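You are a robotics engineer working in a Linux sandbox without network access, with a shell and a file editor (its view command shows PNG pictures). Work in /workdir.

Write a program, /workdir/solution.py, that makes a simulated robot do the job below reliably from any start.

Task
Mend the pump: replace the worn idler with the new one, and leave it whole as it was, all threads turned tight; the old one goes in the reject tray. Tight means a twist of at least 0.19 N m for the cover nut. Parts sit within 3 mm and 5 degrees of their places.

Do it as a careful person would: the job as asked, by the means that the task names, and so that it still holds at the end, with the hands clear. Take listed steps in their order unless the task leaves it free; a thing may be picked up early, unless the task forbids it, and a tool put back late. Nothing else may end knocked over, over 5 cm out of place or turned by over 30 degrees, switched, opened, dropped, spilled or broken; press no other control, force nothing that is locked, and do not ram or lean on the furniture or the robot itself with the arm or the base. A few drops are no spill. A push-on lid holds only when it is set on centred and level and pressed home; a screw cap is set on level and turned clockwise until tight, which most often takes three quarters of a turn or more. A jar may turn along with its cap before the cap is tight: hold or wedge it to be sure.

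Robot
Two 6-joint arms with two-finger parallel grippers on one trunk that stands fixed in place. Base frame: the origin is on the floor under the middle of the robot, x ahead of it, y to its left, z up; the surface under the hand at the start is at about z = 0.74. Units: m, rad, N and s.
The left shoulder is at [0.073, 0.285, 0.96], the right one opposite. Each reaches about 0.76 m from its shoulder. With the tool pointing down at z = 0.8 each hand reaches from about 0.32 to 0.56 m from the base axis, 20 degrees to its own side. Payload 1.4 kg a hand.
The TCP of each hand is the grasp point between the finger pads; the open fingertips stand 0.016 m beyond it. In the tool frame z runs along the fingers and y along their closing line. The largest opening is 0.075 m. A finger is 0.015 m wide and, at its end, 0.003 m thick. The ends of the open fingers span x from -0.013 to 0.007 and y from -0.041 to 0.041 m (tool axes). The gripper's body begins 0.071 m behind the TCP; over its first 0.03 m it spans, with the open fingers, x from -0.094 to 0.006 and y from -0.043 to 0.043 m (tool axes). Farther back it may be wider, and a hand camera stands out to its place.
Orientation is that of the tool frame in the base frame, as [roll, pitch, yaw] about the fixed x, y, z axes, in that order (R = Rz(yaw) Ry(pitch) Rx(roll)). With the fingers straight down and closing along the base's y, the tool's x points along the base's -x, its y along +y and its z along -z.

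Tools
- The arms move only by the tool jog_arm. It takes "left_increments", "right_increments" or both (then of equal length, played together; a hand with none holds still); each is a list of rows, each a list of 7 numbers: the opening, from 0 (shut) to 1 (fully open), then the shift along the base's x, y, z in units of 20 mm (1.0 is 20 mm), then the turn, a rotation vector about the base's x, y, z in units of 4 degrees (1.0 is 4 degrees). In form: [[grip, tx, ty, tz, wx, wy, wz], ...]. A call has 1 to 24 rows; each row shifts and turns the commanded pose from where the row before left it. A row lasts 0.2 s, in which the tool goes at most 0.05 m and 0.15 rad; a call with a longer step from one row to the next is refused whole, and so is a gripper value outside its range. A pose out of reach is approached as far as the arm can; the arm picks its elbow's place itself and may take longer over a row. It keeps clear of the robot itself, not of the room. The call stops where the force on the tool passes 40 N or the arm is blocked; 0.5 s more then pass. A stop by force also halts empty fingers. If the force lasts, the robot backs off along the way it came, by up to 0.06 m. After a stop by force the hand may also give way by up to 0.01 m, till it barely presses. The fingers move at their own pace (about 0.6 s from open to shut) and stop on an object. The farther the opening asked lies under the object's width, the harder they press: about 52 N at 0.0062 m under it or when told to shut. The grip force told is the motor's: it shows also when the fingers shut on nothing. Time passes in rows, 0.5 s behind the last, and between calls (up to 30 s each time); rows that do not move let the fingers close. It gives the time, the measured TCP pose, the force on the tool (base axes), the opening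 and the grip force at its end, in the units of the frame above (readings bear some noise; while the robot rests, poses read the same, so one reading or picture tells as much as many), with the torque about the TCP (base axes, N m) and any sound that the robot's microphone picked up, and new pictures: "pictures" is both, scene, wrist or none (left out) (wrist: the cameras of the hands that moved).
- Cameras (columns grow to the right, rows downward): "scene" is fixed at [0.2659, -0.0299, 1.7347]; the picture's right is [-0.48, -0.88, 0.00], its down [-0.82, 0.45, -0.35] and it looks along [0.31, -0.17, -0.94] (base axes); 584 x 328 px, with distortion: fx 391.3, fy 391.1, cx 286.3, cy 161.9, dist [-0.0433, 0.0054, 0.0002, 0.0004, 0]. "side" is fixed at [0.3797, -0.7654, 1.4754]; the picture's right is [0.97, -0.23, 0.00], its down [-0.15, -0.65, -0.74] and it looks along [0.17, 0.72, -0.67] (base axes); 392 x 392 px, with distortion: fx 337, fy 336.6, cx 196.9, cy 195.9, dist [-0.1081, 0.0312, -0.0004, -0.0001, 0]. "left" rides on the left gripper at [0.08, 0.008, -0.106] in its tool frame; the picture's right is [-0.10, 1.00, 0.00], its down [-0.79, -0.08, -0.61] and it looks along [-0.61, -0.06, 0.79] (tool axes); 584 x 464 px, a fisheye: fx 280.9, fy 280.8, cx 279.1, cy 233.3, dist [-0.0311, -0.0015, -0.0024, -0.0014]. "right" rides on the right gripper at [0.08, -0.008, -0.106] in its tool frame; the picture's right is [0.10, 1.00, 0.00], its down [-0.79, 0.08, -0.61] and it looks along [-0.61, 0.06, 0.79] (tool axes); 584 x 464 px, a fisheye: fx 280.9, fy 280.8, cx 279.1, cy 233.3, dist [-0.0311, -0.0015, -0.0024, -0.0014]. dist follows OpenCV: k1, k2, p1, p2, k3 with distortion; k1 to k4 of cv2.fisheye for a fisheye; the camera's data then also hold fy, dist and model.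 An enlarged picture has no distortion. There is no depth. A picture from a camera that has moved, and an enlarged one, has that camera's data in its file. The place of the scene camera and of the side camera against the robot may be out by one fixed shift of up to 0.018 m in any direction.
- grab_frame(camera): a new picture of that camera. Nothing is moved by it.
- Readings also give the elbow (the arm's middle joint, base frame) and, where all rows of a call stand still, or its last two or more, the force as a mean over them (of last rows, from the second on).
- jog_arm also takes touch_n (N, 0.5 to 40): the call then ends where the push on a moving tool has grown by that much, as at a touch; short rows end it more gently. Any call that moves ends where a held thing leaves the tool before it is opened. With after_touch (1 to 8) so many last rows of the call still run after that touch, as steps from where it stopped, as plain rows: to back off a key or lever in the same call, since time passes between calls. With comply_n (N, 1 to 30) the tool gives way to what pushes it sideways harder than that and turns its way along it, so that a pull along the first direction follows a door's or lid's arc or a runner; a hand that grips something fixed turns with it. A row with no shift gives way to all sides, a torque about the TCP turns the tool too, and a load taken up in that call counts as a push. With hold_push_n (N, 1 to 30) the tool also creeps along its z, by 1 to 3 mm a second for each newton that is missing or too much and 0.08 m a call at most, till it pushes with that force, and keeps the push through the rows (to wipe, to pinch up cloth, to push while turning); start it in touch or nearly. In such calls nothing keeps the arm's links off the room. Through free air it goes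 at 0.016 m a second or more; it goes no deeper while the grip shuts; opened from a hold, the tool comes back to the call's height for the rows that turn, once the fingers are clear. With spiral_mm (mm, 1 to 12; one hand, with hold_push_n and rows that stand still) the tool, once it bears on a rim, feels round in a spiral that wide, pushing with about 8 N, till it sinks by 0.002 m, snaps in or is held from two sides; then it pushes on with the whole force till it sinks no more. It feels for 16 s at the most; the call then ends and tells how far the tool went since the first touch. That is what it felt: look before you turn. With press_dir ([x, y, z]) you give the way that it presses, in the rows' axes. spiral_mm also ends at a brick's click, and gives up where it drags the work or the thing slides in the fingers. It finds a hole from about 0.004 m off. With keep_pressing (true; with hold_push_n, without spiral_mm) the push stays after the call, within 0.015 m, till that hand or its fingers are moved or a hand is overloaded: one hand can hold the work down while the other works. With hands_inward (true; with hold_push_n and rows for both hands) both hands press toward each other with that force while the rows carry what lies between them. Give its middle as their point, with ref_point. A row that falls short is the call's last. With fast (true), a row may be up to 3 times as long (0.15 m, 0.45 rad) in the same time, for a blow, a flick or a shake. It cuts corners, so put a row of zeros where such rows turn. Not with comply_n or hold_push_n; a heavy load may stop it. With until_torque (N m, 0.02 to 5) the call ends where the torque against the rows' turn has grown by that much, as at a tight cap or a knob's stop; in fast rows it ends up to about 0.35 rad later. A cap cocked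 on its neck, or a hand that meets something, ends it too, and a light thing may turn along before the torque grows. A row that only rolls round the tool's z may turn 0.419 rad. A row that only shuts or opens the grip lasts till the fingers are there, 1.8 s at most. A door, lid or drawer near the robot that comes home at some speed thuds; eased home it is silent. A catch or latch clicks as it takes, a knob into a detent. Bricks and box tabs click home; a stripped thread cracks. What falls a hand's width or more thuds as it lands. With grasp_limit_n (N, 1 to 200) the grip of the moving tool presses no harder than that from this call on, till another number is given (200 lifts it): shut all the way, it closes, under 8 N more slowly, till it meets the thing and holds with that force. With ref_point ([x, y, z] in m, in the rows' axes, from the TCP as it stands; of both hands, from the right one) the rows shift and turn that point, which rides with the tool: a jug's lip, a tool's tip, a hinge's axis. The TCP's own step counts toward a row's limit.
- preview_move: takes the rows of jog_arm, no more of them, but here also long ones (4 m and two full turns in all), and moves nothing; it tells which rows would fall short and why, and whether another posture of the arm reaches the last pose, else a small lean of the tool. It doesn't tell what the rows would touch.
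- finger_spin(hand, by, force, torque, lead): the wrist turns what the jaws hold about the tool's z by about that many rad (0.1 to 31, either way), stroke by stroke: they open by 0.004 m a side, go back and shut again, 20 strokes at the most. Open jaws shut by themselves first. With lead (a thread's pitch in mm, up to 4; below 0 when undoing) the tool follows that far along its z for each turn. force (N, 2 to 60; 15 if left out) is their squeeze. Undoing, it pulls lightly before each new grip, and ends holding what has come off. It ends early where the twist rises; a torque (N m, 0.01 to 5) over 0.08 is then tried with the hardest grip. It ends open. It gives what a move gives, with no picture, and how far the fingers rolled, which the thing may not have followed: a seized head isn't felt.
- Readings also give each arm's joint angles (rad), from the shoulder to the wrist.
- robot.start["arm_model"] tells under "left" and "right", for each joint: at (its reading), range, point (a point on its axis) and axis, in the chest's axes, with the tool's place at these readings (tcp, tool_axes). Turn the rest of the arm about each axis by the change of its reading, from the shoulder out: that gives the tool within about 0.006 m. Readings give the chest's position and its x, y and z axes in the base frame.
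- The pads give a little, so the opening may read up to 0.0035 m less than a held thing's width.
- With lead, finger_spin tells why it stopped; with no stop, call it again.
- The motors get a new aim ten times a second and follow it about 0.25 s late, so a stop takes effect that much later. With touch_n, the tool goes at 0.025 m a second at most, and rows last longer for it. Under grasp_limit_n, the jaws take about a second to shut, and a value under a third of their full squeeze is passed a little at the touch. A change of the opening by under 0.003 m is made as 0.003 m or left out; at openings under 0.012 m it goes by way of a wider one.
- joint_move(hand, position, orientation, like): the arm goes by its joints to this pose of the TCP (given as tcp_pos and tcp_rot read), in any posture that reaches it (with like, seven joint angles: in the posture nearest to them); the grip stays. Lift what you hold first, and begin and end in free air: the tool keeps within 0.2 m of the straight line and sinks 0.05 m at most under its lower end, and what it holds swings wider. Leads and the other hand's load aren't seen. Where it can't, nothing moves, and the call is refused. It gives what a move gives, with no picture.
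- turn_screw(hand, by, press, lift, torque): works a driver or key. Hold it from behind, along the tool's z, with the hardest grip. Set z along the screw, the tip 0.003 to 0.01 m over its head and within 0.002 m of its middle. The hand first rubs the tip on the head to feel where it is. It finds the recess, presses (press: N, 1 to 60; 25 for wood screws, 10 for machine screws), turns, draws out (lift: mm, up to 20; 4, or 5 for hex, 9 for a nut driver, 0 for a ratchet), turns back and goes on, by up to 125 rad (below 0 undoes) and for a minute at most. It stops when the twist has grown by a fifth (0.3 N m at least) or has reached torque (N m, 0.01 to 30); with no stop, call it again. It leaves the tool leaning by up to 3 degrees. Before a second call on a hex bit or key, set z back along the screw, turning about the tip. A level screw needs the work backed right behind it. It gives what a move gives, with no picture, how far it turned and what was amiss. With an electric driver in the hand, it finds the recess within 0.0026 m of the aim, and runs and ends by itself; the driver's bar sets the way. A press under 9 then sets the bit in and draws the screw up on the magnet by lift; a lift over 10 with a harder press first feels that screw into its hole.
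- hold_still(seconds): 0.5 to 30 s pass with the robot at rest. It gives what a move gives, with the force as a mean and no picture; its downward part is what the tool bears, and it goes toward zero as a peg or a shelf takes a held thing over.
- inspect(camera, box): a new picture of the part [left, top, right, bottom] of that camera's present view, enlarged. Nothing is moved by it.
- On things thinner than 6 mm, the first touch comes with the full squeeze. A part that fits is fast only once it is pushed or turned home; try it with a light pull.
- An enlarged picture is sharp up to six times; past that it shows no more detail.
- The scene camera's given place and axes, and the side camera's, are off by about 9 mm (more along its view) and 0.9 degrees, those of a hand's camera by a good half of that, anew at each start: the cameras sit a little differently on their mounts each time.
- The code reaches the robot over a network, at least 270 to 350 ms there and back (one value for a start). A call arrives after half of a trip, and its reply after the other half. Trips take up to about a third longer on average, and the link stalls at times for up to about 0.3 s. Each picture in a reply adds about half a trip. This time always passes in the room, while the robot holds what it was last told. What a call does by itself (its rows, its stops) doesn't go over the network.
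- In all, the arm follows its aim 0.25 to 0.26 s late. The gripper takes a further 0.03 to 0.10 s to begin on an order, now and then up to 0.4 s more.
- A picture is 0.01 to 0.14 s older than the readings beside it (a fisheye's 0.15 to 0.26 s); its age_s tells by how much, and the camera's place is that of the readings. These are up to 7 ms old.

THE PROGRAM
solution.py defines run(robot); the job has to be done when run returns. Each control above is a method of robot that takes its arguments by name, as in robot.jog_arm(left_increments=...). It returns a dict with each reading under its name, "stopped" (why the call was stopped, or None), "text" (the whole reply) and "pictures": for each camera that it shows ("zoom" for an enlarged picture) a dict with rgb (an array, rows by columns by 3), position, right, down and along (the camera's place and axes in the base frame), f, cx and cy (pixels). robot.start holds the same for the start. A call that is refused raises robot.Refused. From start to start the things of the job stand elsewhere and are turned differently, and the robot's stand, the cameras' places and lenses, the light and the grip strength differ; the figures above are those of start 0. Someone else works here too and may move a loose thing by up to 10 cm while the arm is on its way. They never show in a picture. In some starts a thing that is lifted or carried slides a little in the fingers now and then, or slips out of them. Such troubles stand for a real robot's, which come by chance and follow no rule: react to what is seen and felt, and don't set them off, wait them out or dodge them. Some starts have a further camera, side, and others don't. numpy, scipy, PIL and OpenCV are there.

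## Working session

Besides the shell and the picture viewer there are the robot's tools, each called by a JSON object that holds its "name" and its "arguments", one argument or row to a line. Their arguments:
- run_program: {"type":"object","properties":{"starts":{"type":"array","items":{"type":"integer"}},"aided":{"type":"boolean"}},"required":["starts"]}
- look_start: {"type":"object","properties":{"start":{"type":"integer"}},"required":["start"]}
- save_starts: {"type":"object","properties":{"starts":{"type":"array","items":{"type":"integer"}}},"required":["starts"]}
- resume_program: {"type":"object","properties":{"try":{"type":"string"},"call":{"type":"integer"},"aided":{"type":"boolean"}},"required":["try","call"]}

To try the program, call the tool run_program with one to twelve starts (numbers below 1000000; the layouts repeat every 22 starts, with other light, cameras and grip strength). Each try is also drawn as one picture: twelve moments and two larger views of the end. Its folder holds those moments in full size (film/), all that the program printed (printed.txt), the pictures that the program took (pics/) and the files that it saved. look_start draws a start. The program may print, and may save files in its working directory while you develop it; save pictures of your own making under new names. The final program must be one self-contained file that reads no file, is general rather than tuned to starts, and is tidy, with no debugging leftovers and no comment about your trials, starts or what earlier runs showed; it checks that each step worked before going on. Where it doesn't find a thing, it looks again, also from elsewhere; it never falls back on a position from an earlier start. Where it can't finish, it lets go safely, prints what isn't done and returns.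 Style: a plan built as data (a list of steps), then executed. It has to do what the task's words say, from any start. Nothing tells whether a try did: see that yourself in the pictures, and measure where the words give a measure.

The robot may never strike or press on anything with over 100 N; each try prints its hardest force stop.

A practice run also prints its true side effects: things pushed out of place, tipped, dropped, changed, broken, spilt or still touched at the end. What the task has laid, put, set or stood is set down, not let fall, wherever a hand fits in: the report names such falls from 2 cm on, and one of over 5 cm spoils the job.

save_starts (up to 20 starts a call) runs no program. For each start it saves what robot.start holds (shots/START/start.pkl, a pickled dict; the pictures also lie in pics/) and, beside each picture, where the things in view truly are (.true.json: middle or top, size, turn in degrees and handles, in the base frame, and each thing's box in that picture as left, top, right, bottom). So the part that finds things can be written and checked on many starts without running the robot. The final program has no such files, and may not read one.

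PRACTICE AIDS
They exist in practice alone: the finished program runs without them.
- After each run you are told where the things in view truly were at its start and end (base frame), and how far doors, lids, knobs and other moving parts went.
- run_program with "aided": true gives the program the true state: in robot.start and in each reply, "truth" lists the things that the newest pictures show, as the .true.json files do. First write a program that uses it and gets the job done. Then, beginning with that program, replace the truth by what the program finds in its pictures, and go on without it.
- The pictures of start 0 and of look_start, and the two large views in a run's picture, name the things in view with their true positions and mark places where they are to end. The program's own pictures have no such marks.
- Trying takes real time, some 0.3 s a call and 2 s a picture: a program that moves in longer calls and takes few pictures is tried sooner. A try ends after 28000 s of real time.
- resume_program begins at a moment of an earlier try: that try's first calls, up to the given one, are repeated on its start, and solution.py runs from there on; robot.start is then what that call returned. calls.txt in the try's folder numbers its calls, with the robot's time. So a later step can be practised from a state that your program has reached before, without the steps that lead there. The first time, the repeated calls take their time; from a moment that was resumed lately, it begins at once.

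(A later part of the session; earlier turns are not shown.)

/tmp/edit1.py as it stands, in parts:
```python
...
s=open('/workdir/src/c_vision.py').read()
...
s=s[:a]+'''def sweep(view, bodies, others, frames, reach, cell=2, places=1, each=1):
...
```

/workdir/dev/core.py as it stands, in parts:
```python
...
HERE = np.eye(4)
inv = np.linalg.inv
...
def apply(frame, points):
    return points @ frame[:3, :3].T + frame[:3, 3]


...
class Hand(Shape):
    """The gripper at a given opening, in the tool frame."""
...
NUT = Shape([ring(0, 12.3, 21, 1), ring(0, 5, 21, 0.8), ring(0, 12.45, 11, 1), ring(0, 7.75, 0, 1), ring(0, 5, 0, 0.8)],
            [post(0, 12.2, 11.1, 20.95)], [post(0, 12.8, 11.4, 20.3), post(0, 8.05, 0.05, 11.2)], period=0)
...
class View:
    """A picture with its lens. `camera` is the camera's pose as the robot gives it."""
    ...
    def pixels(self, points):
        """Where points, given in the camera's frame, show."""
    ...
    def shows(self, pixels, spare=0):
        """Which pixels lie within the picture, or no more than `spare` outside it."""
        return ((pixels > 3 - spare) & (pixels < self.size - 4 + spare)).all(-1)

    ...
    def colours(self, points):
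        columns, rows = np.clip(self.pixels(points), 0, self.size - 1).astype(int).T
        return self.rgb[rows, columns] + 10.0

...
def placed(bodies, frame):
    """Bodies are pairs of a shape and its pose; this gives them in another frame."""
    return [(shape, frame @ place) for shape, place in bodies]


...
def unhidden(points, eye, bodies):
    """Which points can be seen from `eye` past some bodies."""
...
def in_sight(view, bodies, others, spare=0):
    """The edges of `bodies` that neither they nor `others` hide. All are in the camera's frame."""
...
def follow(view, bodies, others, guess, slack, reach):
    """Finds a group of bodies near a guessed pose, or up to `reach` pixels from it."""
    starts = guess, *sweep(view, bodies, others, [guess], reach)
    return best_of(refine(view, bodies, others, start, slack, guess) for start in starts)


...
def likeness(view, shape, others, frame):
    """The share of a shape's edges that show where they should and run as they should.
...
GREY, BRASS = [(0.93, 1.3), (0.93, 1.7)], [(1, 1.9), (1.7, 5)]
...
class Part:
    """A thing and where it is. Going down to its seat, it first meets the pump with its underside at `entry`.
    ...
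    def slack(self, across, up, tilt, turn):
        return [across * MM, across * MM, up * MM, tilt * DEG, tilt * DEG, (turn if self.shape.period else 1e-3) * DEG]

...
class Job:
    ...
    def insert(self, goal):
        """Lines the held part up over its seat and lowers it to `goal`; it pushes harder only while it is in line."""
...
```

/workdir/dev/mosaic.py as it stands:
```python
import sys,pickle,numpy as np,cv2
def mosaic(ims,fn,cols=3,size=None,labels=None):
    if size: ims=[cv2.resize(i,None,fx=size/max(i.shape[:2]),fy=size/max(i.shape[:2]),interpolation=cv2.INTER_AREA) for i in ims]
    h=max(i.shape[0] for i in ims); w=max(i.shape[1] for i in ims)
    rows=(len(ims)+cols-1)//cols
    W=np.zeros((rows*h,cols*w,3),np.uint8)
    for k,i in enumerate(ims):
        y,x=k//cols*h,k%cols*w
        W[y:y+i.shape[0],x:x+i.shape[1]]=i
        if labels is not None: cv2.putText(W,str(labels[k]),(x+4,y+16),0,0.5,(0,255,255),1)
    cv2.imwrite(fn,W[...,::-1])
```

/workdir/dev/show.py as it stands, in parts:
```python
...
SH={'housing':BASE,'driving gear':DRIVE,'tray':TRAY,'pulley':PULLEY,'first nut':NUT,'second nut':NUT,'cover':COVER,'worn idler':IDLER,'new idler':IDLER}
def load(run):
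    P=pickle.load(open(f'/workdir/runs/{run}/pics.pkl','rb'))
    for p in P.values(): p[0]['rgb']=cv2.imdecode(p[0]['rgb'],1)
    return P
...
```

{"name": "run_program", "arguments": {
  "starts": [68,69,70,72,73,74,75,76,77,78,79,80],
  "aided": true
}}

```text
start 68: the program ran to its end; ended at 1591 s after 784 calls; force stops 0; side effects: none; picture: runs/037_start68/film.png
truly, at the start (base frame, m): driving gear middle [0.47, -0.082, 0.801], turned -90.0 degrees; idler middle [0.385, -0.055, 0.76], turned -116.0 degrees; pump cover middle [0.47, -0.1, 0.792], turned -90.0 degrees; pump pulley middle [0.47, -0.082, 0.83], turned -90.0 degrees; cover nut middle [0.47, -0.042, 0.806], turned -90.0 degrees; cover nut middle [0.47, -0.158, 0.806], turned -90.0 degrees; worn idler middle [0.471, -0.119, 0.784], turned 75.0 degrees; pump scrap top [0.495, 0.17, 0.744], turned -87.0 degrees; reject tray middle [0.495, 0.17, 0.754], turned -87.0 degrees; rubber mallet middle [0.655, 0.23, 0.769], turned -86.0 degrees; safety goggles middle [0.625, -0.36, 0.777], turned -102.0 degrees
truly, at the end (base frame, m): driving gear middle [0.47, -0.082, 0.801], turned -90.0 degrees; idler middle [0.47, -0.118, 0.784], turned 75.0 degrees; pump cover middle [0.47, -0.1, 0.792], turned -90.0 degrees; pump pulley middle [0.47, -0.082, 0.83], turned -90.0 degrees; cover nut middle [0.47, -0.042, 0.806], turned -113.0 degrees; cover nut middle [0.47, -0.158, 0.806], turned 68.0 degrees; worn idler middle [0.492, 0.158, 0.764], turned 45.0 degrees; pump scrap top [0.495, 0.17, 0.744], turned -87.0 degrees; safety goggles middle [0.625, -0.36, 0.777], turned -102.0 degrees; reject tray middle [0.495, 0.17, 0.754], turned -87.0 degrees
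NOTE dropped first nut [152.85   4.04   7.15] r[ 0.05 -0.14 76.38] tilt0
NOTE dropped new idler [ -9.44 -33.76 114.86] r[ -3.11   0.63 -73.84] tilt3
Setback: the new idler left the fingers.
ASTRAY new idler state 363
FOUND 369 [-99.59 -96.04   0.19] r[  0.    0.  -81.7] tilt0 base [363.15   4.18 758.09]
TRUTH [('idler', [0.374, -0.001, 0.76], 0), ('worn idler', [0.492, 0.158, 0.764], 0)]
= draw_tight(first nut, 0.1745) -> 0.3900
= draw_tight(second nut, 0.1745) -> 0.4100
FINISHED #784 t1591.0 cpu181

start 69: the program ran to its end; ended at 1596 s after 811 calls; force stops 0; side effects: none; picture: runs/037_start69/film.png
truly, at the start (base frame, m): idler middle [0.439, -0.271, 0.76], turned 76.0 degrees; pump cover middle [0.52, -0.25, 0.792], turned -90.0 degrees; pump pulley middle [0.52, -0.232, 0.83], turned -90.0 degrees; cover nut middle [0.52, -0.192, 0.806], turned -90.0 degrees; cover nut middle [0.52, -0.308, 0.806], turned -90.0 degrees; pump scrap top [0.545, 0.02, 0.744], turned -87.0 degrees; reject tray middle [0.545, 0.02, 0.754], turned -87.0 degrees
truly, at the end (base frame, m): driving gear middle [0.52, -0.232, 0.801], turned -90.0 degrees; idler middle [0.52, -0.268, 0.784], turned -15.0 degrees; pump cover middle [0.52, -0.25, 0.792], turned -90.0 degrees; pump pulley middle [0.52, -0.232, 0.83], turned -92.0 degrees; cover nut middle [0.52, -0.192, 0.806], turned -23.0 degrees; cover nut middle [0.52, -0.308, 0.806], turned 51.0 degrees; worn idler middle [0.535, 0.013, 0.764], turned 15.0 degrees; pump scrap top [0.545, 0.02, 0.744], turned -87.0 degrees; reject tray middle [0.545, 0.02, 0.754], turned -87.0 degrees; safety goggles middle [0.675, -0.51, 0.777], turned -102.0 degrees; rubber mallet middle [0.705, 0.08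, 0.769], turned -86.0 degrees
= draw_tight(first nut, 0.1745) -> 0.4400
= draw_tight(second nut, 0.1745) -> 0.4000
FINISHED #811 t1596.0 cpu184

start 70: the program ran to its end; ended at 1752 s after 850 calls; force stops 0; side effects: none; picture: runs/037_start70/film.png
truly, at the start (base frame, m): idler middle [0.368, -0.348, 0.76], turned -43.0 degrees; pump cover middle [0.47, -0.1, 0.792], turned -90.0 degrees; pump pulley middle [0.47, -0.082, 0.83], turned -90.0 degrees; cover nut middle [0.47, -0.042, 0.806], turned -90.0 degrees; cover nut middle [0.47, -0.158, 0.806], turned -90.0 degrees; worn idler middle [0.471, -0.119, 0.784], turned 75.0 degrees; pump scrap top [0.495, 0.17, 0.744], turned -87.0 degrees; reject tray middle [0.495, 0.17, 0.754], turned -87.0 degrees; safety goggles middle [0.625, -0.36, 0.777], turned -102.0 degrees
truly, at the end (base frame, m): driving gear middle [0.47, -0.082, 0.801], turned -91.0 degrees; idler middle [0.47, -0.118, 0.784], turned -135.0 degrees; pump cover middle [0.47, -0.1, 0.792], turned -90.0 degrees; pump pulley middle [0.47, -0.082, 0.83], turned -95.0 degrees; cover nut middle [0.47, -0.042, 0.806], turned -36.0 degrees; cover nut middle [0.47, -0.158, 0.806], turned 67.0 degrees; worn idler middle [0.497, 0.147, 0.764], turned 31.0 degrees; pump scrap top [0.495, 0.17, 0.744], turned -87.0 degrees; safety goggles middle [0.625, -0.36, 0.777], turned -102.0 degrees; reject tray middle [0.495, 0.17, 0.754], turned -87.0 degrees
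NOTE dropped pulley [-19.77   1.48 103.31] r[-0.08  0.22  0.16] tilt0
Setback: the pulley left the fingers.
ASTRAY pulley state 38
FOUND 43 [-18.     0.    82.91] r[0.   0.   0.98] tilt0 base [487.27 -83.79 825.42]
TRUTH [('pump pulley', [0.47, -0.082, 0.83], 1), ('pump pulley', [0.47, -0.082, 0.83], 1)]
NOTE dropped new idler [149.24 -46.86 112.89] r[-2.45  3.08 -9.71] tilt4
Setback: the new idler left the fingers.
ASTRAY new idler state 413
FOUND 419 [165.31 -37.77   0.2 ] r[  0.     0.   -17.56] tilt0 base [ 447.48 -265.44  753.3 ]
TRUTH [('idler', [0.432, -0.266, 0.76], 0), ('worn idler', [0.497, 0.147, 0.764], 0)]
= draw_tight(first nut, 0.1745) -> 0.4500
= draw_tight(second nut, 0.1745) -> 0.3800
FINISHED #850 t1752.0 cpu209

start 72: the program ran to its end; ended at 1669 s after 826 calls; force stops 0; side effects: none; picture: runs/037_start72/film.png
truly, at the start (base frame, m): driving gear middle [0.47, -0.232, 0.801], turned -90.0 degrees; idler middle [0.579, -0.344, 0.76], turned 12.0 degrees; pump cover middle [0.47, -0.25, 0.792], turned -90.0 degrees; pump pulley middle [0.47, -0.232, 0.83], turned -90.0 degrees; cover nut middle [0.47, -0.192, 0.806], turned -90.0 degrees; cover nut middle [0.47, -0.308, 0.806], turned -90.0 degrees; worn idler middle [0.471, -0.269, 0.784], turned 75.0 degrees; pump scrap top [0.495, 0.02, 0.744], turned -87.0 degrees; reject tray middle [0.495, 0.02, 0.754], turned -87.0 degrees; safety goggles middle [0.625, -0.51, 0.777], turned -102.0 degrees; rubber mallet middle [0.655, 0.08, 0.769], turned -86.0 degrees
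truly, at the end (base frame, m): driving gear middle [0.47, -0.232, 0.801], turned -90.0 degrees; idler middle [0.47, -0.268, 0.784], turned 105.0 degrees; pump cover middle [0.47, -0.25, 0.792], turned -90.0 degrees; pump pulley middle [0.47, -0.232, 0.83], turned -94.0 degrees; cover nut middle [0.47, -0.192, 0.806], turned -95.0 degrees; cover nut middle [0.47, -0.308, 0.806], turned 53.0 degrees; worn idler middle [0.489, 0.016, 0.764], turned 15.0 degrees; pump scrap top [0.495, 0.02, 0.744], turned -87.0 degrees; reject tray middle [0.495, 0.02, 0.754], turned -87.0 degrees; rubber mallet middle [0.655, 0.08, 0.769], turned -86.0 degrees; safety goggles middle [0.625, -0.51, 0.777], turned -102.0 degrees
= draw_tight(first nut, 0.1745) -> 0.4200
= draw_tight(second nut, 0.1745) -> 0.3700
FINISHED #826 t1668.4 cpu180

start 73: the program ran to its end; ended at 1811 s after 882 calls; force stops 0; side effects: none; picture: runs/037_start73/film.png
truly, at the start (base frame, m): idler middle [0.571, -0.153, 0.76], turned 26.0 degrees; pump cover middle [0.47, -0.1, 0.792], turned -90.0 degrees; pump pulley middle [0.47, -0.082, 0.83], turned -90.0 degrees; cover nut middle [0.47, -0.042, 0.806], turned -90.0 degrees; cover nut middle [0.47, -0.158, 0.806], turned -90.0 degrees; worn idler middle [0.471, -0.119, 0.784], turned 75.0 degrees; pump scrap top [0.495, 0.17, 0.744], turned -87.0 degrees; reject tray middle [0.495, 0.17, 0.754], turned -87.0 degrees; safety goggles middle [0.625, -0.36, 0.777], turned -102.0 degrees
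truly, at the end (base frame, m): driving gear middle [0.47, -0.082, 0.801], turned -94.0 degrees; idler middle [0.47, -0.118, 0.784], turned 47.0 degrees; pump cover middle [0.47, -0.1, 0.792], turned -90.0 degrees; pump pulley middle [0.47, -0.082, 0.83], turned -98.0 degrees; cover nut middle [0.47, -0.042, 0.806], turned -36.0 degrees; cover nut middle [0.47, -0.158, 0.806], turned 65.0 degrees; worn idler middle [0.496, 0.166, 0.764], turned 45.0 degrees; pump scrap top [0.495, 0.17, 0.744], turned -87.0 degrees; safety goggles middle [0.625, -0.36, 0.777], turned -102.0 degrees; reject tray middle [0.495, 0.17, 0.754], turned -87.0 degrees
NOTE dropped worn idler [17.18 -0.13 45.65] r[-0.28 -0.01 15.22] tilt0
Setback: the worn idler left the fingers.
ASTRAY worn idler state 352
FOUND 357 [20.5  -4.75 31.61] r[ 0.    0.   17.48] tilt0 base [ 476.73 -122.47  784.1 ]
TRUTH [('idler', [0.571, -0.153, 0.76], 0), ('worn idler', [0.471, -0.118, 0.784], 0)]
NOTE dropped new idler [13.7   4.48 53.25] r[  1.17  -0.33 106.36] tilt1
Setback: the new idler left the fingers.
ASTRAY new idler state 400
FOUND 409 [20.38 -7.82 44.33] r[ -3.54  16.25 105.97] tilt14 base [ 479.21 -124.1   794.17]
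TRUTH [('idler', [0.473, -0.12, 0.795], 14), ('worn idler', [0.496, 0.166, 0.764], 0)]
= draw_tight(first nut, 0.1745) -> 0.3900
= draw_tight(second nut, 0.1745) -> 0.3800
FINISHED #882 t1810.6 cpu231

start 74: the program ran to its end; ended at 2108 s after 781 calls; force stops 0; side effects: none; picture: runs/037_start74/film.png
truly, at the start (base frame, m): idler middle [0.369, -0.392, 0.76], turned 47.0 degrees; pump cover middle [0.47, -0.2, 0.792], turned -90.0 degrees; pump pulley middle [0.47, -0.182, 0.83], turned -90.0 degrees; cover nut middle [0.47, -0.142, 0.806], turned -90.0 degrees; cover nut middle [0.47, -0.258, 0.806], turned -90.0 degrees; worn idler middle [0.471, -0.219, 0.784], turned 75.0 degrees; pump scrap top [0.421, -0.062, 0.744], turned -153.0 degrees; reject tray middle [0.421, -0.062, 0.754], turned -153.0 degrees; safety goggles middle [0.625, -0.46, 0.777], turned -102.0 degrees
truly, at the end (base frame, m): driving gear middle [0.47, -0.182, 0.801], turned -91.0 degrees; idler middle [0.47, -0.218, 0.784], turned -14.0 degrees; pump cover middle [0.47, -0.2, 0.792], turned -90.0 degrees; pump pulley middle [0.33, -0.283, 0.748], turned -42.0 degrees; cover nut middle [0.474, -0.424, 0.75], turned -169.0 degrees; cover nut middle [0.459, -0.309, 0.752], turned 38.0 degrees; worn idler middle [0.42, -0.06, 0.764], turned 0.0 degrees; pump scrap top [0.42, -0.058, 0.744], turned -156.0 degrees; safety goggles middle [0.625, -0.46, 0.777], turned -102.0 degrees; reject tray middle [0.42, -0.058, 0.754], turned -156.0 degrees; rubber mallet middle [0.655, 0.13, 0.769], turned -86.0 degrees; leaflet middle [0.847, -0.156, 0.873], turned -91.0 degrees
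0.424, 0.75], 0), ('cover nut', [0.459, -0.309, 0.752], 68)]
Setback: the first nut is not where it was.
ASTRAY first nut state 693
FOUND 698 [101.89  -5.39   4.7 ] r[ 86.4 -39.6 141.5] tilt68 base [ 449.85 -304.86  749.55]
TRUTH [('cover nut', [0.474, -0.424, 0.75], 0), ('cover nut', [0.459, -0.309, 0.752], 68)]
Setback: the first nut is not where it was.
ASTRAY first nut state 701
FOUND 711 [100.59  -6.67   8.63] r[ 86.92 -39.42 140.85] tilt68 base [ 447.65 -304.5   752.52]
TRUTH [('cover nut', [0.474, -0.424, 0.75], 0), ('cover nut', [0.459, -0.309, 0.752], 68)]
Setback: the first nut is not where it was.
ASTRAY first nut state 714
FOUND 719 [100.34  -6.07   8.77] r[ 86.62 -39.14 140.75] tilt68 base [ 450.07 -302.98  754.42]
TRUTH [('cover nut', [0.474, -0.424, 0.75], 0), ('cover nut', [0.459, -0.309, 0.752], 68)]
Setback: the first nut is not where it was.
ASTRAY first nut state 722
FOUND 728 [100.08  -6.13   8.6 ] r[ 86.09 -38.98 140.77] tilt67 base [ 450.85 -301.34  752.88]
TRUTH [('cover nut', [0.474, -0.424, 0.75], 0), ('cover nut', [0.459, -0.309, 0.752], 68)]
Setback: the first nut is not where it was.
ASTRAY first nut state 732
FOUND 737 [100.04  -7.15   9.8 ] r[ 86.89 -38.44 140.32] tilt68 base [ 447.79 -302.78  753.97]
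TRUTH [('cover nut', [0.474, -0.424, 0.75], 0), ('cover nut', [0.459, -0.309, 0.752], 68)]
Setback: the first nut is not where it was.
ASTRAY first nut state 740
FOUND 745 [100.96  -7.     9.  ] r[ 86.96 -38.44 140.55] tilt68 base [ 446.97 -305.82  752.21]
TRUTH [('cover nut', [0.474, -0.424, 0.75], 0), ('cover nut', [0.459, -0.309, 0.752], 68)]
Setback: the first nut is not where it was.
ASTRAY first nut state 748
FOUND 757 [100.61  -6.82   9.12] r[ 86.92 -38.53 140.1 ] tilt68 base [ 447.75 -303.69  753.65]
TRUTH [('cover nut', [0.474, -0.424, 0.75], 0), ('cover nut', [0.459, -0.309, 0.752], 68)]
Setback: the first nut is not where it was.
ASTRAY first nut state 760
FOUND 765 [102.96  -4.58   2.2 ] r[ 86.3  -38.59 140.86] tilt67 base [ 449.51 -303.99  747.4 ]
TRUTH [('cover nut', [0.474, -0.424, 0.75], 0), ('cover nut', [0.459, -0.309, 0.752], 68)]
Setback: the first nut is not where it was.
ASTRAY first nut state 768
FOUND 778 [100.66  -6.63   8.75] r[ 86.86 -38.8  140.03] tilt68 base [ 447.68 -304.56  753.51]
TRUTH [('cover nut', [0.474, -0.424, 0.75], 0), ('cover nut', [0.459, -0.309, 0.752], 68)]
Setback: the first nut is not where it was.
raise Hopeless("the step keeps failing")
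<run_path>.Hopeless: the step keeps failing

start 75: the program ran to its end; ended at 1824 s after 717 calls; force stops 0; side effects: none; picture: runs/037_start75/film.png
truly, at the start (base frame, m): idler middle [0.448, -0.247, 0.76], turned 20.0 degrees; pump cover middle [0.52, -0.15, 0.792], turned -90.0 degrees; pump pulley middle [0.52, -0.132, 0.83], turned -90.0 degrees; cover nut middle [0.52, -0.092, 0.806], turned -90.0 degrees; cover nut middle [0.52, -0.208, 0.806], turned -90.0 degrees; pump scrap top [0.545, 0.12, 0.744], turned -87.0 degrees; reject tray middle [0.545, 0.12, 0.754], turned -87.0 degrees; safety goggles middle [0.675, -0.41, 0.777], turned -102.0 degrees
truly, at the end (base frame, m): 
UND 535 [-136.48  -63.19   20.69] yaw132.0 lean0.3 base [458.01 -14.91 750.8 ]
TRUTH []
Setback: the second nut is not where it was.
ASTRAY second nut state 538
FOUND 543 [-136.14  -63.3    21.14] yaw132.2 lean0.4 base [456.53 -16.41 748.49]
TRUTH []
Setback: the second nut is not where it was.
ASTRAY second nut state 546
FOUND 555 [-136.47  -63.32   21.05] yaw132.6 lean0.2 base [456.41 -13.92 748.79]
TRUTH []
Setback: the second nut is not where it was.
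ASTRAY second nut state 558
FOUND 575 [-136.07  -63.38   21.23] yaw132.9 lean0.3 base [456.75 -14.21 748.2 ]
TRUTH []
Setback: the second nut is not where it was.
ASTRAY second nut state 578
FOUND 583 [-136.78  -63.     20.83] yaw133.2 lean0.4 base [457.52 -14.25 749.48]
TRUTH []
Setback: the second nut is not where it was.
ASTRAY second nut state 586
FOUND 599 [-136.4   -62.97   20.47] yaw133.0 lean0.2 base [455.98 -12.47 750.41]
TRUTH []
Setback: the second nut is not where it was.
ASTRAY second nut state 602
FOUND 607 [-136.53  -63.4    20.73] yaw133.4 lean0.4 base [454.81 -13.03 750.76]
TRUTH []
Setback: the second nut is not where it was.
ASTRAY second nut state 610
FOUND 620 [-136.6   -63.25   20.92] yaw133.1 lean0.3 base [456.36 -12.13 750.39]
TRUTH []
Setback: the second nut is not where it was.
ASTRAY second nut state 623
FOUND 640 [-136.26  -63.3    20.88] yaw133.4 lean0.3 base [456.51 -13.99 749.34]
TRUTH []
Setback: the second nut is not where it was.
ASTRAY second nut state 643
FOUND 648 [-137.03  -62.94   20.62] yaw133.7 lean0.2 base [456.89 -13.65 749.51]
TRUTH []
Setback: the second nut is not where it was.
ASTRAY second nut state 651
FOUND 666 [-136.74  -63.1    20.73] yaw133.3 lean0.2 base [456.31 -11.48 749.9 ]
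TRUTH []
Setback: the second nut is not where it was.
ASTRAY second nut state 669
FOUND 674 [-136.02  -63.23   21.34] yaw133.0 lean0.3 base [455.35 -13.52 750.83]
TRUTH []
Setback: the second nut is not where it was.
ASTRAY second nut state 677
FOUND 686 [-136.39  -63.37   21.39] yaw133.2 lean0.3 base [456.68 -12.53 750.97]
TRUTH []
Setback: the second nut is not where it was.
ASTRAY second nut state 689
FOUND 706 [-136.05  -63.44   21.29] yaw132.8 lean0.3 base [456.06 -14.24 749.29]
TRUTH []
Setback: the second nut is not where it was.
ASTRAY second nut state 709
FOUND 714 [-137.26  -63.68   20.31] yaw133.0 lean0.0 base [457.02 -13.92 749.46]
TRUTH []
Setback: the second nut is not where it was.
raise Hopeless("the step keeps failing")
<run_path>.Hopeless: the step keeps failing

start 76: the program ran to its end; ended at 1604 s after 711 calls; force stops 0; side effects: none; picture: runs/037_start76/film.png
truly, at the start (base frame, m): idler middle [0.598, -0.296, 0.76], turned -17.0 degrees; pump cover middle [0.47, -0.2, 0.792], turned -90.0 degrees; pump pulley middle [0.47, -0.182, 0.83], turned -90.0 degrees; cover nut middle [0.47, -0.142, 0.806], turned -90.0 degrees; cover nut middle [0.47, -0.258, 0.806], turned -90.0 degrees; worn idler middle [0.471, -0.219, 0.784], turned 75.0 degrees; pump scrap top [0.418, -0.061, 0.744], turned -149.0 degrees; reject tray middle [0.418, -0.061, 0.754], turned -149.0 degrees; safety goggles middle [0.625, -0.46, 0.777], turned -102.0 degrees
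truly, at the end (base frame, m): 
an0.2 base [ 364.79 -328.81  751.37]
TRUTH []
Setback: the second nut is not where it was.
ASTRAY second nut state 570
FOUND 575 [ 123.25 -101.73   20.98] yaw119.4 lean0.8 base [ 364.18 -333.88  753.4 ]
TRUTH []
Setback: the second nut is not where it was.
ASTRAY second nut state 578
FOUND 583 [ 123.25 -101.83   20.81] yaw119.2 lean0.3 base [ 365.07 -330.51  752.37]
TRUTH []
Setback: the second nut is not where it was.
ASTRAY second nut state 586
FOUND 591 [ 123.03 -101.66   20.  ] yaw119.0 lean0.2 base [ 363.29 -331.69  751.47]
TRUTH []
Setback: the second nut is not where it was.
ASTRAY second nut state 594
FOUND 607 [ 124.35 -101.26   19.12] yaw118.8 lean1.8 base [ 366.31 -330.33  750.08]
TRUTH []
Setback: the second nut is not where it was.
ASTRAY second nut state 610
FOUND 615 [ 123.15 -101.65   20.87] yaw118.4 lean0.4 base [ 364.79 -330.8   751.61]
TRUTH []
Setback: the second nut is not where it was.
ASTRAY second nut state 618
FOUND 623 [ 123.2  -101.64   19.38] yaw118.2 lean0.1 base [ 365.86 -329.81  750.63]
TRUTH []
Setback: the second nut is not where it was.
ASTRAY second nut state 626
FOUND 632 [ 123.36 -101.91   20.74] yaw118.3 lean0.3 base [ 364.65 -326.12  751.26]
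TRUTH []
Setback: the second nut is not where it was.
ASTRAY second nut state 636
FOUND 641 [ 123.45 -101.96   20.53] yaw117.9 lean0.7 base [ 364.09 -331.45  752.73]
TRUTH []
Setback: the second nut is not where it was.
ASTRAY second nut state 644
FOUND 649 [ 123.54 -101.66   20.21] yaw118.4 lean0.5 base [ 365.54 -328.7   751.32]
TRUTH []
Setback: the second nut is not where it was.
ASTRAY second nut state 652
FOUND 672 [ 124.32 -101.27   19.16] yaw118.6 lean1.9 base [ 366.5  -329.79  750.24]
TRUTH []
Setback: the second nut is not where it was.
ASTRAY second nut state 677
FOUND 682 [ 124.24 -101.75   20.71] yaw118.6 lean0.6 base [ 364.4  -332.25  751.72]
TRUTH []
Setback: the second nut is not where it was.
ASTRAY second nut state 685
FOUND 690 [ 123.22 -101.48   19.64] yaw119.0 lean0.2 base [ 365.71 -330.09  751.07]
TRUTH []
Setback: the second nut is not where it was.
ASTRAY second nut state 693
FOUND 699 [ 123.15 -101.37   21.42] yaw119.1 lean0.2 base [ 364.42 -325.85  752.15]
TRUTH []
Setback: the second nut is not where it was.
ASTRAY second nut state 702
FOUND 708 [ 124.08 -102.21   19.86] yaw119.6 lean0.6 base [ 364.11 -331.11  752.22]
TRUTH []
Setback: the second nut is not where it was.
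raise Hopeless("the step keeps failing")
<run_path>.Hopeless: the step keeps failing

start 77: the program ran to its end; ended at 3530 s after 1275 calls; force stops 0; side effects: none; picture: runs/037_start77/film.png
truly, at the start (base frame, m): idler middle [0.471, -0.4, 0.76], turned 88.0 degrees; pump cover middle [0.47, -0.2, 0.792], turned -90.0 degrees; pump pulley middle [0.47, -0.182, 0.83], turned -90.0 degrees; cover nut middle [0.47, -0.142, 0.806], turned -90.0 degrees; cover nut middle [0.47, -0.258, 0.806], turned -90.0 degrees; worn idler middle [0.471, -0.218, 0.784], turned 75.0 degrees; pump scrap top [0.495, 0.07, 0.744], turned -87.0 degrees; reject tray middle [0.495, 0.07, 0.754], turned -87.0 degrees; safety goggles middle [0.625, -0.46, 0.777], turned -102.0 degrees
truly, at the end (base frame, m): driving gear middle [0.47, -0.182, 0.801], turned -91.0 degrees; idler middle [0.47, -0.218, 0.784], turned 15.0 degrees; pump cover middle [0.47, -0.2, 0.792], turned -90.0 degrees; pump pulley middle [0.47, -0.182, 0.83], turned -93.0 degrees; cover nut middle [0.47, -0.142, 0.806], turned 38.0 degrees; cover nut middle [0.47, -0.258, 0.806], turned 11.0 degrees; worn idler middle [0.488, 0.047, 0.764], turned 135.0 degrees; pump scrap top [0.495, 0.07, 0.744], turned -87.0 degrees; reject tray middle [0.495, 0.07, 0.754], turned -87.0 degrees; safety goggles middle [0.625, -0.46, 0.777], turned -102.0 degrees; rubber mallet middle [0.655, 0.13, 0.769], turned -86.0 degrees
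[0.364, -0.072, 0.75], 0), ('cover nut', [0.619, -0.22, 0.75], 180)]
Setback: the first nut is not where it was.
ASTRAY first nut state 748
FOUND 764 [ 20.11 149.06  21.04] yaw-141.0 lean0.2 base [ 623.55 -219.32  747.8 ]
TRUTH [('cover nut', [0.364, -0.072, 0.75], 0), ('cover nut', [0.619, -0.22, 0.75], 180)]
Setback: the first nut is not where it was.
ASTRAY first nut state 767
FOUND 772 [ 19.68 148.79  21.01] yaw-140.9 lean0.2 base [ 622.65 -218.71  749.83]
TRUTH [('cover nut', [0.364, -0.072, 0.75], 0), ('cover nut', [0.619, -0.22, 0.75], 180)]
Setback: the first nut is not where it was.
ASTRAY first nut state 775
FOUND 785 [ 20.04 148.48  21.51] yaw-140.9 lean0.2 base [ 622.5  -219.78  748.75]
TRUTH [('cover nut', [0.364, -0.072, 0.75], 0), ('cover nut', [0.619, -0.22, 0.75], 180)]
Setback: the first nut is not where it was.
ASTRAY first nut state 788
FOUND 793 [ 19.75 149.58  20.57] yaw-140.7 lean0.7 base [ 622.87 -217.07  748.14]
TRUTH [('cover nut', [0.364, -0.072, 0.75], 0), ('cover nut', [0.619, -0.22, 0.75], 180)]
Setback: the first nut is not where it was.
ASTRAY first nut state 796
FOUND 802 [ 19.57 148.9   21.7 ] yaw-140.8 lean0.2 base [ 622.93 -218.69  748.92]
TRUTH [('cover nut', [0.364, -0.072, 0.75], 0), ('cover nut', [0.619, -0.22, 0.75], 180)]
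Setback: the first nut is not where it was.
ASTRAY first nut state 806
FOUND 811 [ 20.15 149.01  21.05] yaw-140.8 lean0.3 base [ 622.39 -218.82  748.76]
TRUTH [('cover nut', [0.364, -0.072, 0.75], 0), ('cover nut', [0.619, -0.22, 0.75], 180)]
Setback: the first nut does not stay where it was put.
ASTRAY first nut state 852
FOUND 857 [172.71   2.09   2.82] r[ 0.    0.   92.97] tilt0 base [ 477.26 -372.09  750.72]
TRUTH [('cover nut', [0.364, -0.072, 0.75], 0), ('cover nut', [0.474, -0.373, 0.75], 0)]
NOTE dropped second nut [-53.16  -3.85  80.92] r[ -0.86  -0.78 100.39] tilt1
Setback: the second nut left the fingers.
ASTRAY second nut state 911
FOUND 921 [-136.69  -98.27    9.44] r[-64.47 -40.08  87.05] tilt68 base [378.07 -52.01 752.96]
TRUTH [('cover nut', [0.373, -0.052, 0.752], 68), ('cover nut', [0.47, -0.258, 0.812], 0)]
Setback: the second nut does not stay where it was put.
ASTRAY second nut state 940
FOUND 950 [-233.3  -139.68    1.26] r[ 0.    0.   87.84] tilt0 base [333.79  35.27 752.55]
TRUTH [('cover nut', [0.33, 0.035, 0.75], 0), ('cover nut', [0.47, -0.258, 0.812], 0)]
= draw_tight(first nut, 0.1745) -> 0.3900
= draw_tight(second nut, 0.1745) -> 0.4000
FINISHED #1275 t3529.7 cpu1319

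start 78: the program ran to its end; ended at 1860 s after 884 calls; force stops 0; side effects: none; picture: runs/037_start78/film.png
truly, at the start (base frame, m): idler middle [0.511, -0.377, 0.76], turned 40.0 degrees; pump cover middle [0.52, -0.2, 0.792], turned -90.0 degrees; pump pulley middle [0.52, -0.182, 0.83], turned -90.0 degrees; cover nut middle [0.52, -0.142, 0.806], turned -90.0 degrees; cover nut middle [0.52, -0.258, 0.806], turned -90.0 degrees; worn idler middle [0.521, -0.219, 0.784], turned 75.0 degrees; pump scrap top [0.545, 0.07, 0.744], turned -87.0 degrees; reject tray middle [0.545, 0.07, 0.754], turned -87.0 degrees
truly, at the end (base frame, m): driving gear middle [0.52, -0.182, 0.801], turned -90.0 degrees; idler middle [0.52, -0.218, 0.784], turned -16.0 degrees; pump cover middle [0.52, -0.2, 0.792], turned -90.0 degrees; pump pulley middle [0.52, -0.182, 0.83], turned -92.0 degrees; cover nut middle [0.52, -0.142, 0.806], turned -66.0 degrees; cover nut middle [0.52, -0.258, 0.806], turned 62.0 degrees; worn idler middle [0.538, 0.061, 0.764], turned 32.0 degrees; pump scrap top [0.545, 0.07, 0.744], turned -87.0 degrees; reject tray middle [0.545, 0.07, 0.754], turned -87.0 degrees; safety goggles middle [0.675, -0.46, 0.777], turned -102.0 degrees; rubber mallet middle [0.705, 0.13, 0.769], turned -86.0 degrees
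NOTE dropped cover [-0.34  1.43 75.16] r[-0.12  0.16  0.13] tilt0
Setback: the cover left the fingers.
ASTRAY cover state 341
FOUND 346 [ 0.    0.   41.25] r[0.   0.   0.43] tilt0 base [ 511.29 -200.57  790.47]
TRUTH [('cover nut', [0.419, -0.071, 0.75], 0), ('cover nut', [0.405, -0.309, 0.75], 0)]
NOTE dropped second nut [-57.01  -2.35  71.05] r[-0.76  0.   99.62] tilt1
Setback: the second nut left the fingers.
ASTRAY second nut state 520
FOUND 526 [-102.52  -83.89    8.74] r[-12.02  75.27  86.32] tilt68 base [ 435.96 -102.66  753.05]
TRUTH [('cover nut', [0.445, -0.102, 0.752], 68), ('cover nut', [0.52, -0.258, 0.812], 0)]
= draw_tight(first nut, 0.1745) -> 0.3900
= draw_tight(second nut, 0.1745) -> 0.4200
FINISHED #884 t1859.8 cpu314

start 79: the program ran to its end; ended at 2641 s after 1122 calls; force stops 0; side effects: none; picture: runs/037_start79/film.png
truly, at the start (base frame, m): idler middle [0.368, -0.258, 0.76], turned -89.0 degrees; pump cover middle [0.52, -0.15, 0.792], turned -90.0 degrees; pump pulley middle [0.52, -0.132, 0.83], turned -90.0 degrees; cover nut middle [0.52, -0.092, 0.806], turned -90.0 degrees; cover nut middle [0.52, -0.208, 0.806], turned -90.0 degrees; worn idler middle [0.521, -0.169, 0.784], turned 75.0 degrees; pump scrap top [0.545, 0.12, 0.744], turned -87.0 degrees; reject tray middle [0.545, 0.12, 0.754], turned -87.0 degrees; safety goggles middle [0.675, -0.41, 0.777], turned -102.0 degrees
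truly, at the end (base frame, m): driving gear middle [0.52, -0.132, 0.801], turned -92.0 degrees; idler middle [0.52, -0.168, 0.784], turned -103.0 degrees; pump cover middle [0.519, -0.15, 0.792], turned -90.0 degrees; pump pulley middle [0.52, -0.132, 0.83], turned -95.0 degrees; cover nut middle [0.52, -0.092, 0.806], turned -38.0 degrees; cover nut middle [0.52, -0.208, 0.806], turned 41.0 degrees; worn idler middle [0.542, 0.128, 0.764], turned -52.0 degrees; pump scrap top [0.545, 0.12, 0.744], turned -87.0 degrees; safety goggles middle [0.675, -0.41, 0.777], turned -102.0 degrees; reject tray middle [0.545, 0.12, 0.754], turned -87.0 degrees
NOTE dropped pulley [  -9.32 -146.29   12.77] r[-0.29  0.08 14.95] tilt0
NOTE dropped second nut [-68.09 -13.29  74.29] r[ 0.65 -2.59 69.17] tilt3
Setback: the second nut left the fingers.
ASTRAY second nut state 351
FOUND 356 [-58.     0.    64.09] r[ 0.    0.   69.01] tilt0 base [508.11 -94.61 814.69]
TRUTH [('cover nut', [0.52, -0.092, 0.813], 0), ('cover nut', [0.463, -0.304, 0.75], 0)]
NOTE dropped cover [176.29 -48.85 115.28] r[ -2.38  -2.77 -81.12] tilt3
Setback: the cover left the fingers.
ASTRAY cover state 395
FOUND 404 [158.02 -41.32  19.55] r[ -6.16 -15.18 -94.63] tilt15 base [ 469.38 -312.25  767.77]
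TRUTH [('cover nut', [0.402, -0.039, 0.75], 0), ('cover nut', [0.45, -0.31, 0.752], 13)]
NOTE dropped worn idler [-44.24  13.93 118.3 ] r[ 1.49 -1.42  3.75] tilt2
Setback: the worn idler left the fingers.
ASTRAY worn idler state 442
FOUND 451 [19.93  0.49 66.72] r[ 33.13 -91.31   1.53] tilt97 base [ 501.62 -153.4   804.37]
TRUTH [('idler', [0.368, -0.258, 0.76], 0), ('worn idler', [0.529, -0.171, 0.793], 87)]
Setback: the worn idler is not where it was.
ASTRAY worn idler state 454
FOUND 510 [ 2.04  0.46 50.92] r[30.56 88.94 67.31] tilt87 base [ 518.03 -171.05  792.55]
TRUTH [('idler', [0.368, -0.258, 0.76], 0), ('worn idler', [0.529, -0.171, 0.793], 87)]
Setback: a pose is out of reach.
Setback: the worn idler lies otherwise than it seemed.
NOTE dropped new idler [15.34 -4.24 71.63] r[ -1.16   1.16 -72.63] tilt2
Setback: the new idler left the fingers.
ASTRAY new idler state 592
FOUND 605 [20.43 -3.08 52.69] r[-103.18   10.57  -57.72] tilt97 base [ 519.68 -185.85  789.75]
TRUTH [('idler', [0.53, -0.185, 0.791], 97), ('worn idler', [0.542, 0.128, 0.764], 0)]
Setback: the new idler does not stay where it was put.
ASTRAY new idler state 626
FOUND 634 [ 101.28 -120.79   27.89] yaw-57.6 lean55.5 base [ 391.35 -271.25  754.54]
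TRUTH [('idler', [0.402, -0.267, 0.756], 123), ('worn idler', [0.542, 0.128, 0.764], 0)]
= draw_tight(first nut, 0.1745) -> 0.3900
= draw_tight(second nut, 0.1745) -> 0.3600
FINISHED #1122 t2640.7 cpu829

start 80: the program ran to its end; ended at 1808 s after 914 calls; force stops 0; side effects: none; picture: runs/037_start80/film.png
truly, at the start (base frame, m): idler middle [0.443, -0.12, 0.76], turned -45.0 degrees; pump cover middle [0.52, -0.15, 0.792], turned -90.0 degrees; pump pulley middle [0.52, -0.132, 0.83], turned -90.0 degrees; cover nut middle [0.52, -0.092, 0.806], turned -90.0 degrees; cover nut middle [0.52, -0.208, 0.806], turned -90.0 degrees; worn idler middle [0.521, -0.169, 0.784], turned 75.0 degrees; pump scrap top [0.545, 0.12, 0.744], turned -87.0 degrees; reject tray middle [0.545, 0.12, 0.754], turned -87.0 degrees; safety goggles middle [0.675, -0.41, 0.777], turned -102.0 degrees
truly, at the end (base frame, m): driving gear middle [0.52, -0.132, 0.801], turned -91.0 degrees; idler middle [0.52, -0.168, 0.784], turned -165.0 degrees; pump cover middle [0.52, -0.15, 0.792], turned -90.0 degrees; pump pulley middle [0.52, -0.132, 0.83], turned -93.0 degrees; cover nut middle [0.52, -0.092, 0.806], turned -133.0 degrees; cover nut middle [0.52, -0.208, 0.806], turned 82.0 degrees; worn idler middle [0.542, 0.118, 0.764], turned 32.0 degrees; pump scrap top [0.545, 0.12, 0.744], turned -87.0 degrees; safety goggles middle [0.675, -0.41, 0.777], turned -102.0 degrees; reject tray middle [0.545, 0.12, 0.754], turned -87.0 degrees
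NOTE dropped first nut [124.97 -34.92  68.55] r[ -3.94   0.55 119.9 ] tilt3
Setback: the first nut left the fingers.
ASTRAY first nut state 466
FOUND 471 [138.43 -44.99   1.35] r[  0.     0.   120.17] tilt0 base [ 469.7  -295.26  751.71]
TRUTH [('cover nut', [0.402, -0.037, 0.75], 0), ('cover nut', [0.476, -0.289, 0.75], 0)]
NOTE dropped second nut [-66.08 -38.85  80.84] r[-3.27 -4.08 66.78] tilt5
Setback: the second nut left the fingers.
ASTRAY second nut state 523
FOUND 529 [-161.21 -286.91    8.47] r[56.45 44.95 58.9 ] tilt68 base [226.71  -1.93 754.64]
TRUTH [('cover nut', [0.23, 0.003, 0.752], 68), ('cover nut', [0.52, -0.208, 0.812], 0)]
= draw_tight(first nut, 0.1745) -> 0.3900
= draw_tight(second nut, 0.1745) -> 0.4000
FINISHED #914 t1807.9 cpu258
```

```bash
cd /workdir && for r in 74 75 76; do echo == $r; grep -n "NOTE\|=====" runs/037_start$r/log.txt | tail -4 | cut -c1-150; grep -n -m1 -B14 -A3 "is not where it was" runs/037_start$r/log.txt | cut -c1-230; done
```

```text
== 74
562:===== 10 read_drive () #583 t1492.2 cpu549
565:===== 11 fit ('cover',) #587 t1502.0 cpu550
589:===== 12 start_on_stud ('first nut',) #618 t1562.6 cpu555
606:  NOTE dropped first nut [79.89 -2.21 73.81] r[ -3.41   1.51 168.52] tilt3
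609-> find(first nut) #639 t1604.5
610-  > overlook([ 82.66 -51.21 198.14] yaw-86.2 lean3.0) #639 t1604.5
611-    see #642 0.89/679 jump [-3.31 -0.87  0.98] r[0.49 0.24 0.1 ] tool [ 77.61 -49.13 197.17] yaw-85.1 lean2.2
612-  = overlook([ 82.66 -51.21 198.14] yaw-86.2 lean3.0) -> .
613-  > hunt(first nut, .) #643 t1609.7
614-    any_way_up #644 [112.  -12.   10.5] 0.82/159 like 0.77 [100.5   -6.72   8.85] r[34.71 58.47  0.61] tilt68
615-  = hunt(first nut, .) -> True
616-FOUND 644 [100.5   -6.72   8.85] r[ 86.97 -40.   141.25] tilt68 base [ 447.55 -305.86  754.31]
617-TRUTH [('cover nut', [0.474, -0.424, 0.75], 0), ('cover nut', [0.459, -0.309, 0.752], 68)]
618-> fetch(first nut, .) #644 t1609.7
619-  > park(first nut) #644 t1609.7
620-    = any_grip(first nut) -> grip w25 o45 [ 3.26 -1.49 23.72] yaw155.4 lean37.3
621-    > take(first nut, grip w25 o45 [ 3.26 -1.49 23.72] yaw155.4 lean37.3) #644 t1609.7
622-      examine #647 first nut False 0.92/137 guess [100.5   -6.72   8.85] -> 
623:Setback: the first nut is not where it was.
624-ASTRAY first nut state 647
625-> find(first nut) #647 t1631.8
626-  > overlook([  0.   0. 170.] yaw24.4 lean0.0) #647 t1631.8
== 75
400:===== 11 fit ('cover',) #441 t880.3 cpu114
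427:===== 12 start_on_stud ('first nut',) #479 t952.3 cpu121
455:===== 13 start_on_stud ('second nut',) #515 t1018.1 cpu128
469:  NOTE dropped second nut [-86.88 -79.37  70.92] r[-2.02 -3.96 33.88] tilt4
472-> find(second nut) #530 t1046.9
473-  > overlook([ -34.02 -160.68  203.24] yaw-58.4 lean2.9) #530 t1046.9
474-    see #533 0.83/625 jump [-1.57 -3.3  -2.69] r[ 0.25 -1.22  0.2 ] tool [ -38.   -163.89  196.84] yaw-57.6 lean3.2
475-  = overlook([ -34.02 -160.68  203.24] yaw-58.4 lean2.9) -> .
476-  > hunt(second nut, .) #534 t1051.1
477-    any_way_up #535 [-134.   -66.    10.5] 0.89/181 like 0.90 [-136.48  -63.19   20.69] yaw60.0 lean0.3
478-  = hunt(second nut, .) -> True
479-FOUND 535 [-136.48  -63.19   20.69] yaw132.0 lean0.3 base [458.01 -14.91 750.8 ]
480-TRUTH []
481-> fetch(second nut, .) #535 t1051.1
482-  > park(second nut) #535 t1051.1
483-    = any_grip(second nut) -> grip w25 o45 [-7.74  0.4   4.32] r[ 61.03  -1.59 166.34] tilt40
484-    > take(second nut, grip w25 o45 [-7.74  0.4   4.32] r[ 61.03  -1.59 166.34] tilt40) #535 t1051.1
485-      examine #538 second nut False 0.64/129 guess [-136.48  -63.19   20.69] -> 
486:Setback: the second nut is not where it was.
487-ASTRAY second nut state 538
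488-> find(second nut) #538 t1075.8
489-  > overlook([  0.   0. 170.] yaw27.8 lean0.0) #538 t1075.8
== 76
430:===== 11 fit ('cover',) #464 t902.3 cpu125
457:===== 12 start_on_stud ('first nut',) #504 t975.2 cpu132
485:===== 13 start_on_stud ('second nut',) #540 t1037.7 cpu140
501:  NOTE dropped second nut [ 54.62 -50.99 114.17] r[-2.31 -4.29 20.95] tilt5
509-  = hunt(second nut, .) -> False
510-  > overlook([  0.   0. 170.] yaw23.2 lean0.0) #561 t1074.2
511-    see #564 0.93/943 jump [ 3.52  0.6  -0.52] r[ 0.32 -0.6  -0.43] tool [  3.42  -1.4  169.53] yaw21.7 lean0.8
512-  = overlook([  0.   0. 170.] yaw23.2 lean0.0) -> .
513-  > hunt(second nut, .) #565 t1082.6
514-    any_way_up #566 [ 122.  -100.    10.5] 0.88/183 like 0.87 [ 123.37 -101.93   20.79] yaw-179.9 lean0.2
515-  = hunt(second nut, .) -> True
516-FOUND 566 [ 123.37 -101.93   20.79] yaw119.1 lean0.2 base [ 364.79 -328.81  751.37]
517-TRUTH []
518-> fetch(second nut, .) #566 t1082.6
519-  > park(second nut) #566 t1082.6
520-    = any_grip(second nut) -> grip w25 o45 [-2.11 -7.38  4.27] r[ -36.64  -27.64 -101.09] tilt40
521-    > take(second nut, grip w25 o45 [-2.11 -7.38  4.27] r[ -36.64  -27.64 -101.09] tilt40) #566 t1082.6
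522-      examine #570 second nut False 0.89/181 guess [ 123.37 -101.93   20.79] -> 
523:Setback: the second nut is not where it was.
524-ASTRAY second nut state 570
525-> find(second nut) #570 t1109.2
526-  > overlook([  0.   0. 170.] yaw-176.3 lean0.0) #570 t1109.2
```

```bash
cd /workdir/dev && cat > k15.py <<'E'
import sys,re,glob; sys.path.insert(0,'/workdir/dev')
from show import *
cv2.setNumThreads(1)
ims=[]
for run,n,name in (('037_start74',647,'first nut'),('037_start75',538,'second nut'),('037_start76',570,'second nut'),('037_start77',748,'first nut')):
    P=load(run); p,s=P[n]; v=View(p); C=s['tool']@s['mount']; pl=s['parts'][name][0]
    sh=SH[name]; B=[(SH[k],q) for k,(q,_) in s['parts'].items() if q is not None and k!=name]
    others=placed(B,inv(C))+[(Hand(s['width']),inv(s['mount']))]
    part=Part(name,NUT,BRASS)
    m=follow(v,[(sh,HERE)],others,inv(C)@pl,part.slack(10,10,6,10),40)
    core=apply(m.frame,sh.core()); col=v.colours(core[v.shows(v.pixels(core))&unhidden(core,np.zeros(3),others)])
    print(run,m.support,m.count,likeness(v,sh,others,m.frame),len(col),np.median(col,0),np.median(col[:,:2]/col[:,1:],0))
    im=v.rgb.copy(); pts,_=in_sight(v,[(sh,m.frame)],others)
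    for x,y in v.pixels(pts): cv2.circle(im,(int(x),int(y)),0,(255,0,0),-1)
    ims.append(cv2.resize(im,(450,450)))
cv2.imwrite('m1.png',np.hstack(ims)[...,::-1])
E
OMP_NUM_THREADS=1 python3 k15.py
```

```text
037_start74 0.9256756756756757 137 0.8168075713617448 68 [128.  87.  16.] [1.47726098 5.29411765]
037_start75 0.7389162561576355 150 0.7028111883155563 68 [112.5  67.   12. ] [1.71212121 5.27272727]
037_start76 0.8009708737864077 165 0.8228133161342436 68 [115.  67.  13.] [1.72307692 5.32291667]
037_start77 0.7339901477832512 149 0.7193887910547799 68 [113.5  72.   13. ] [1.60516733 5.36038961]
```

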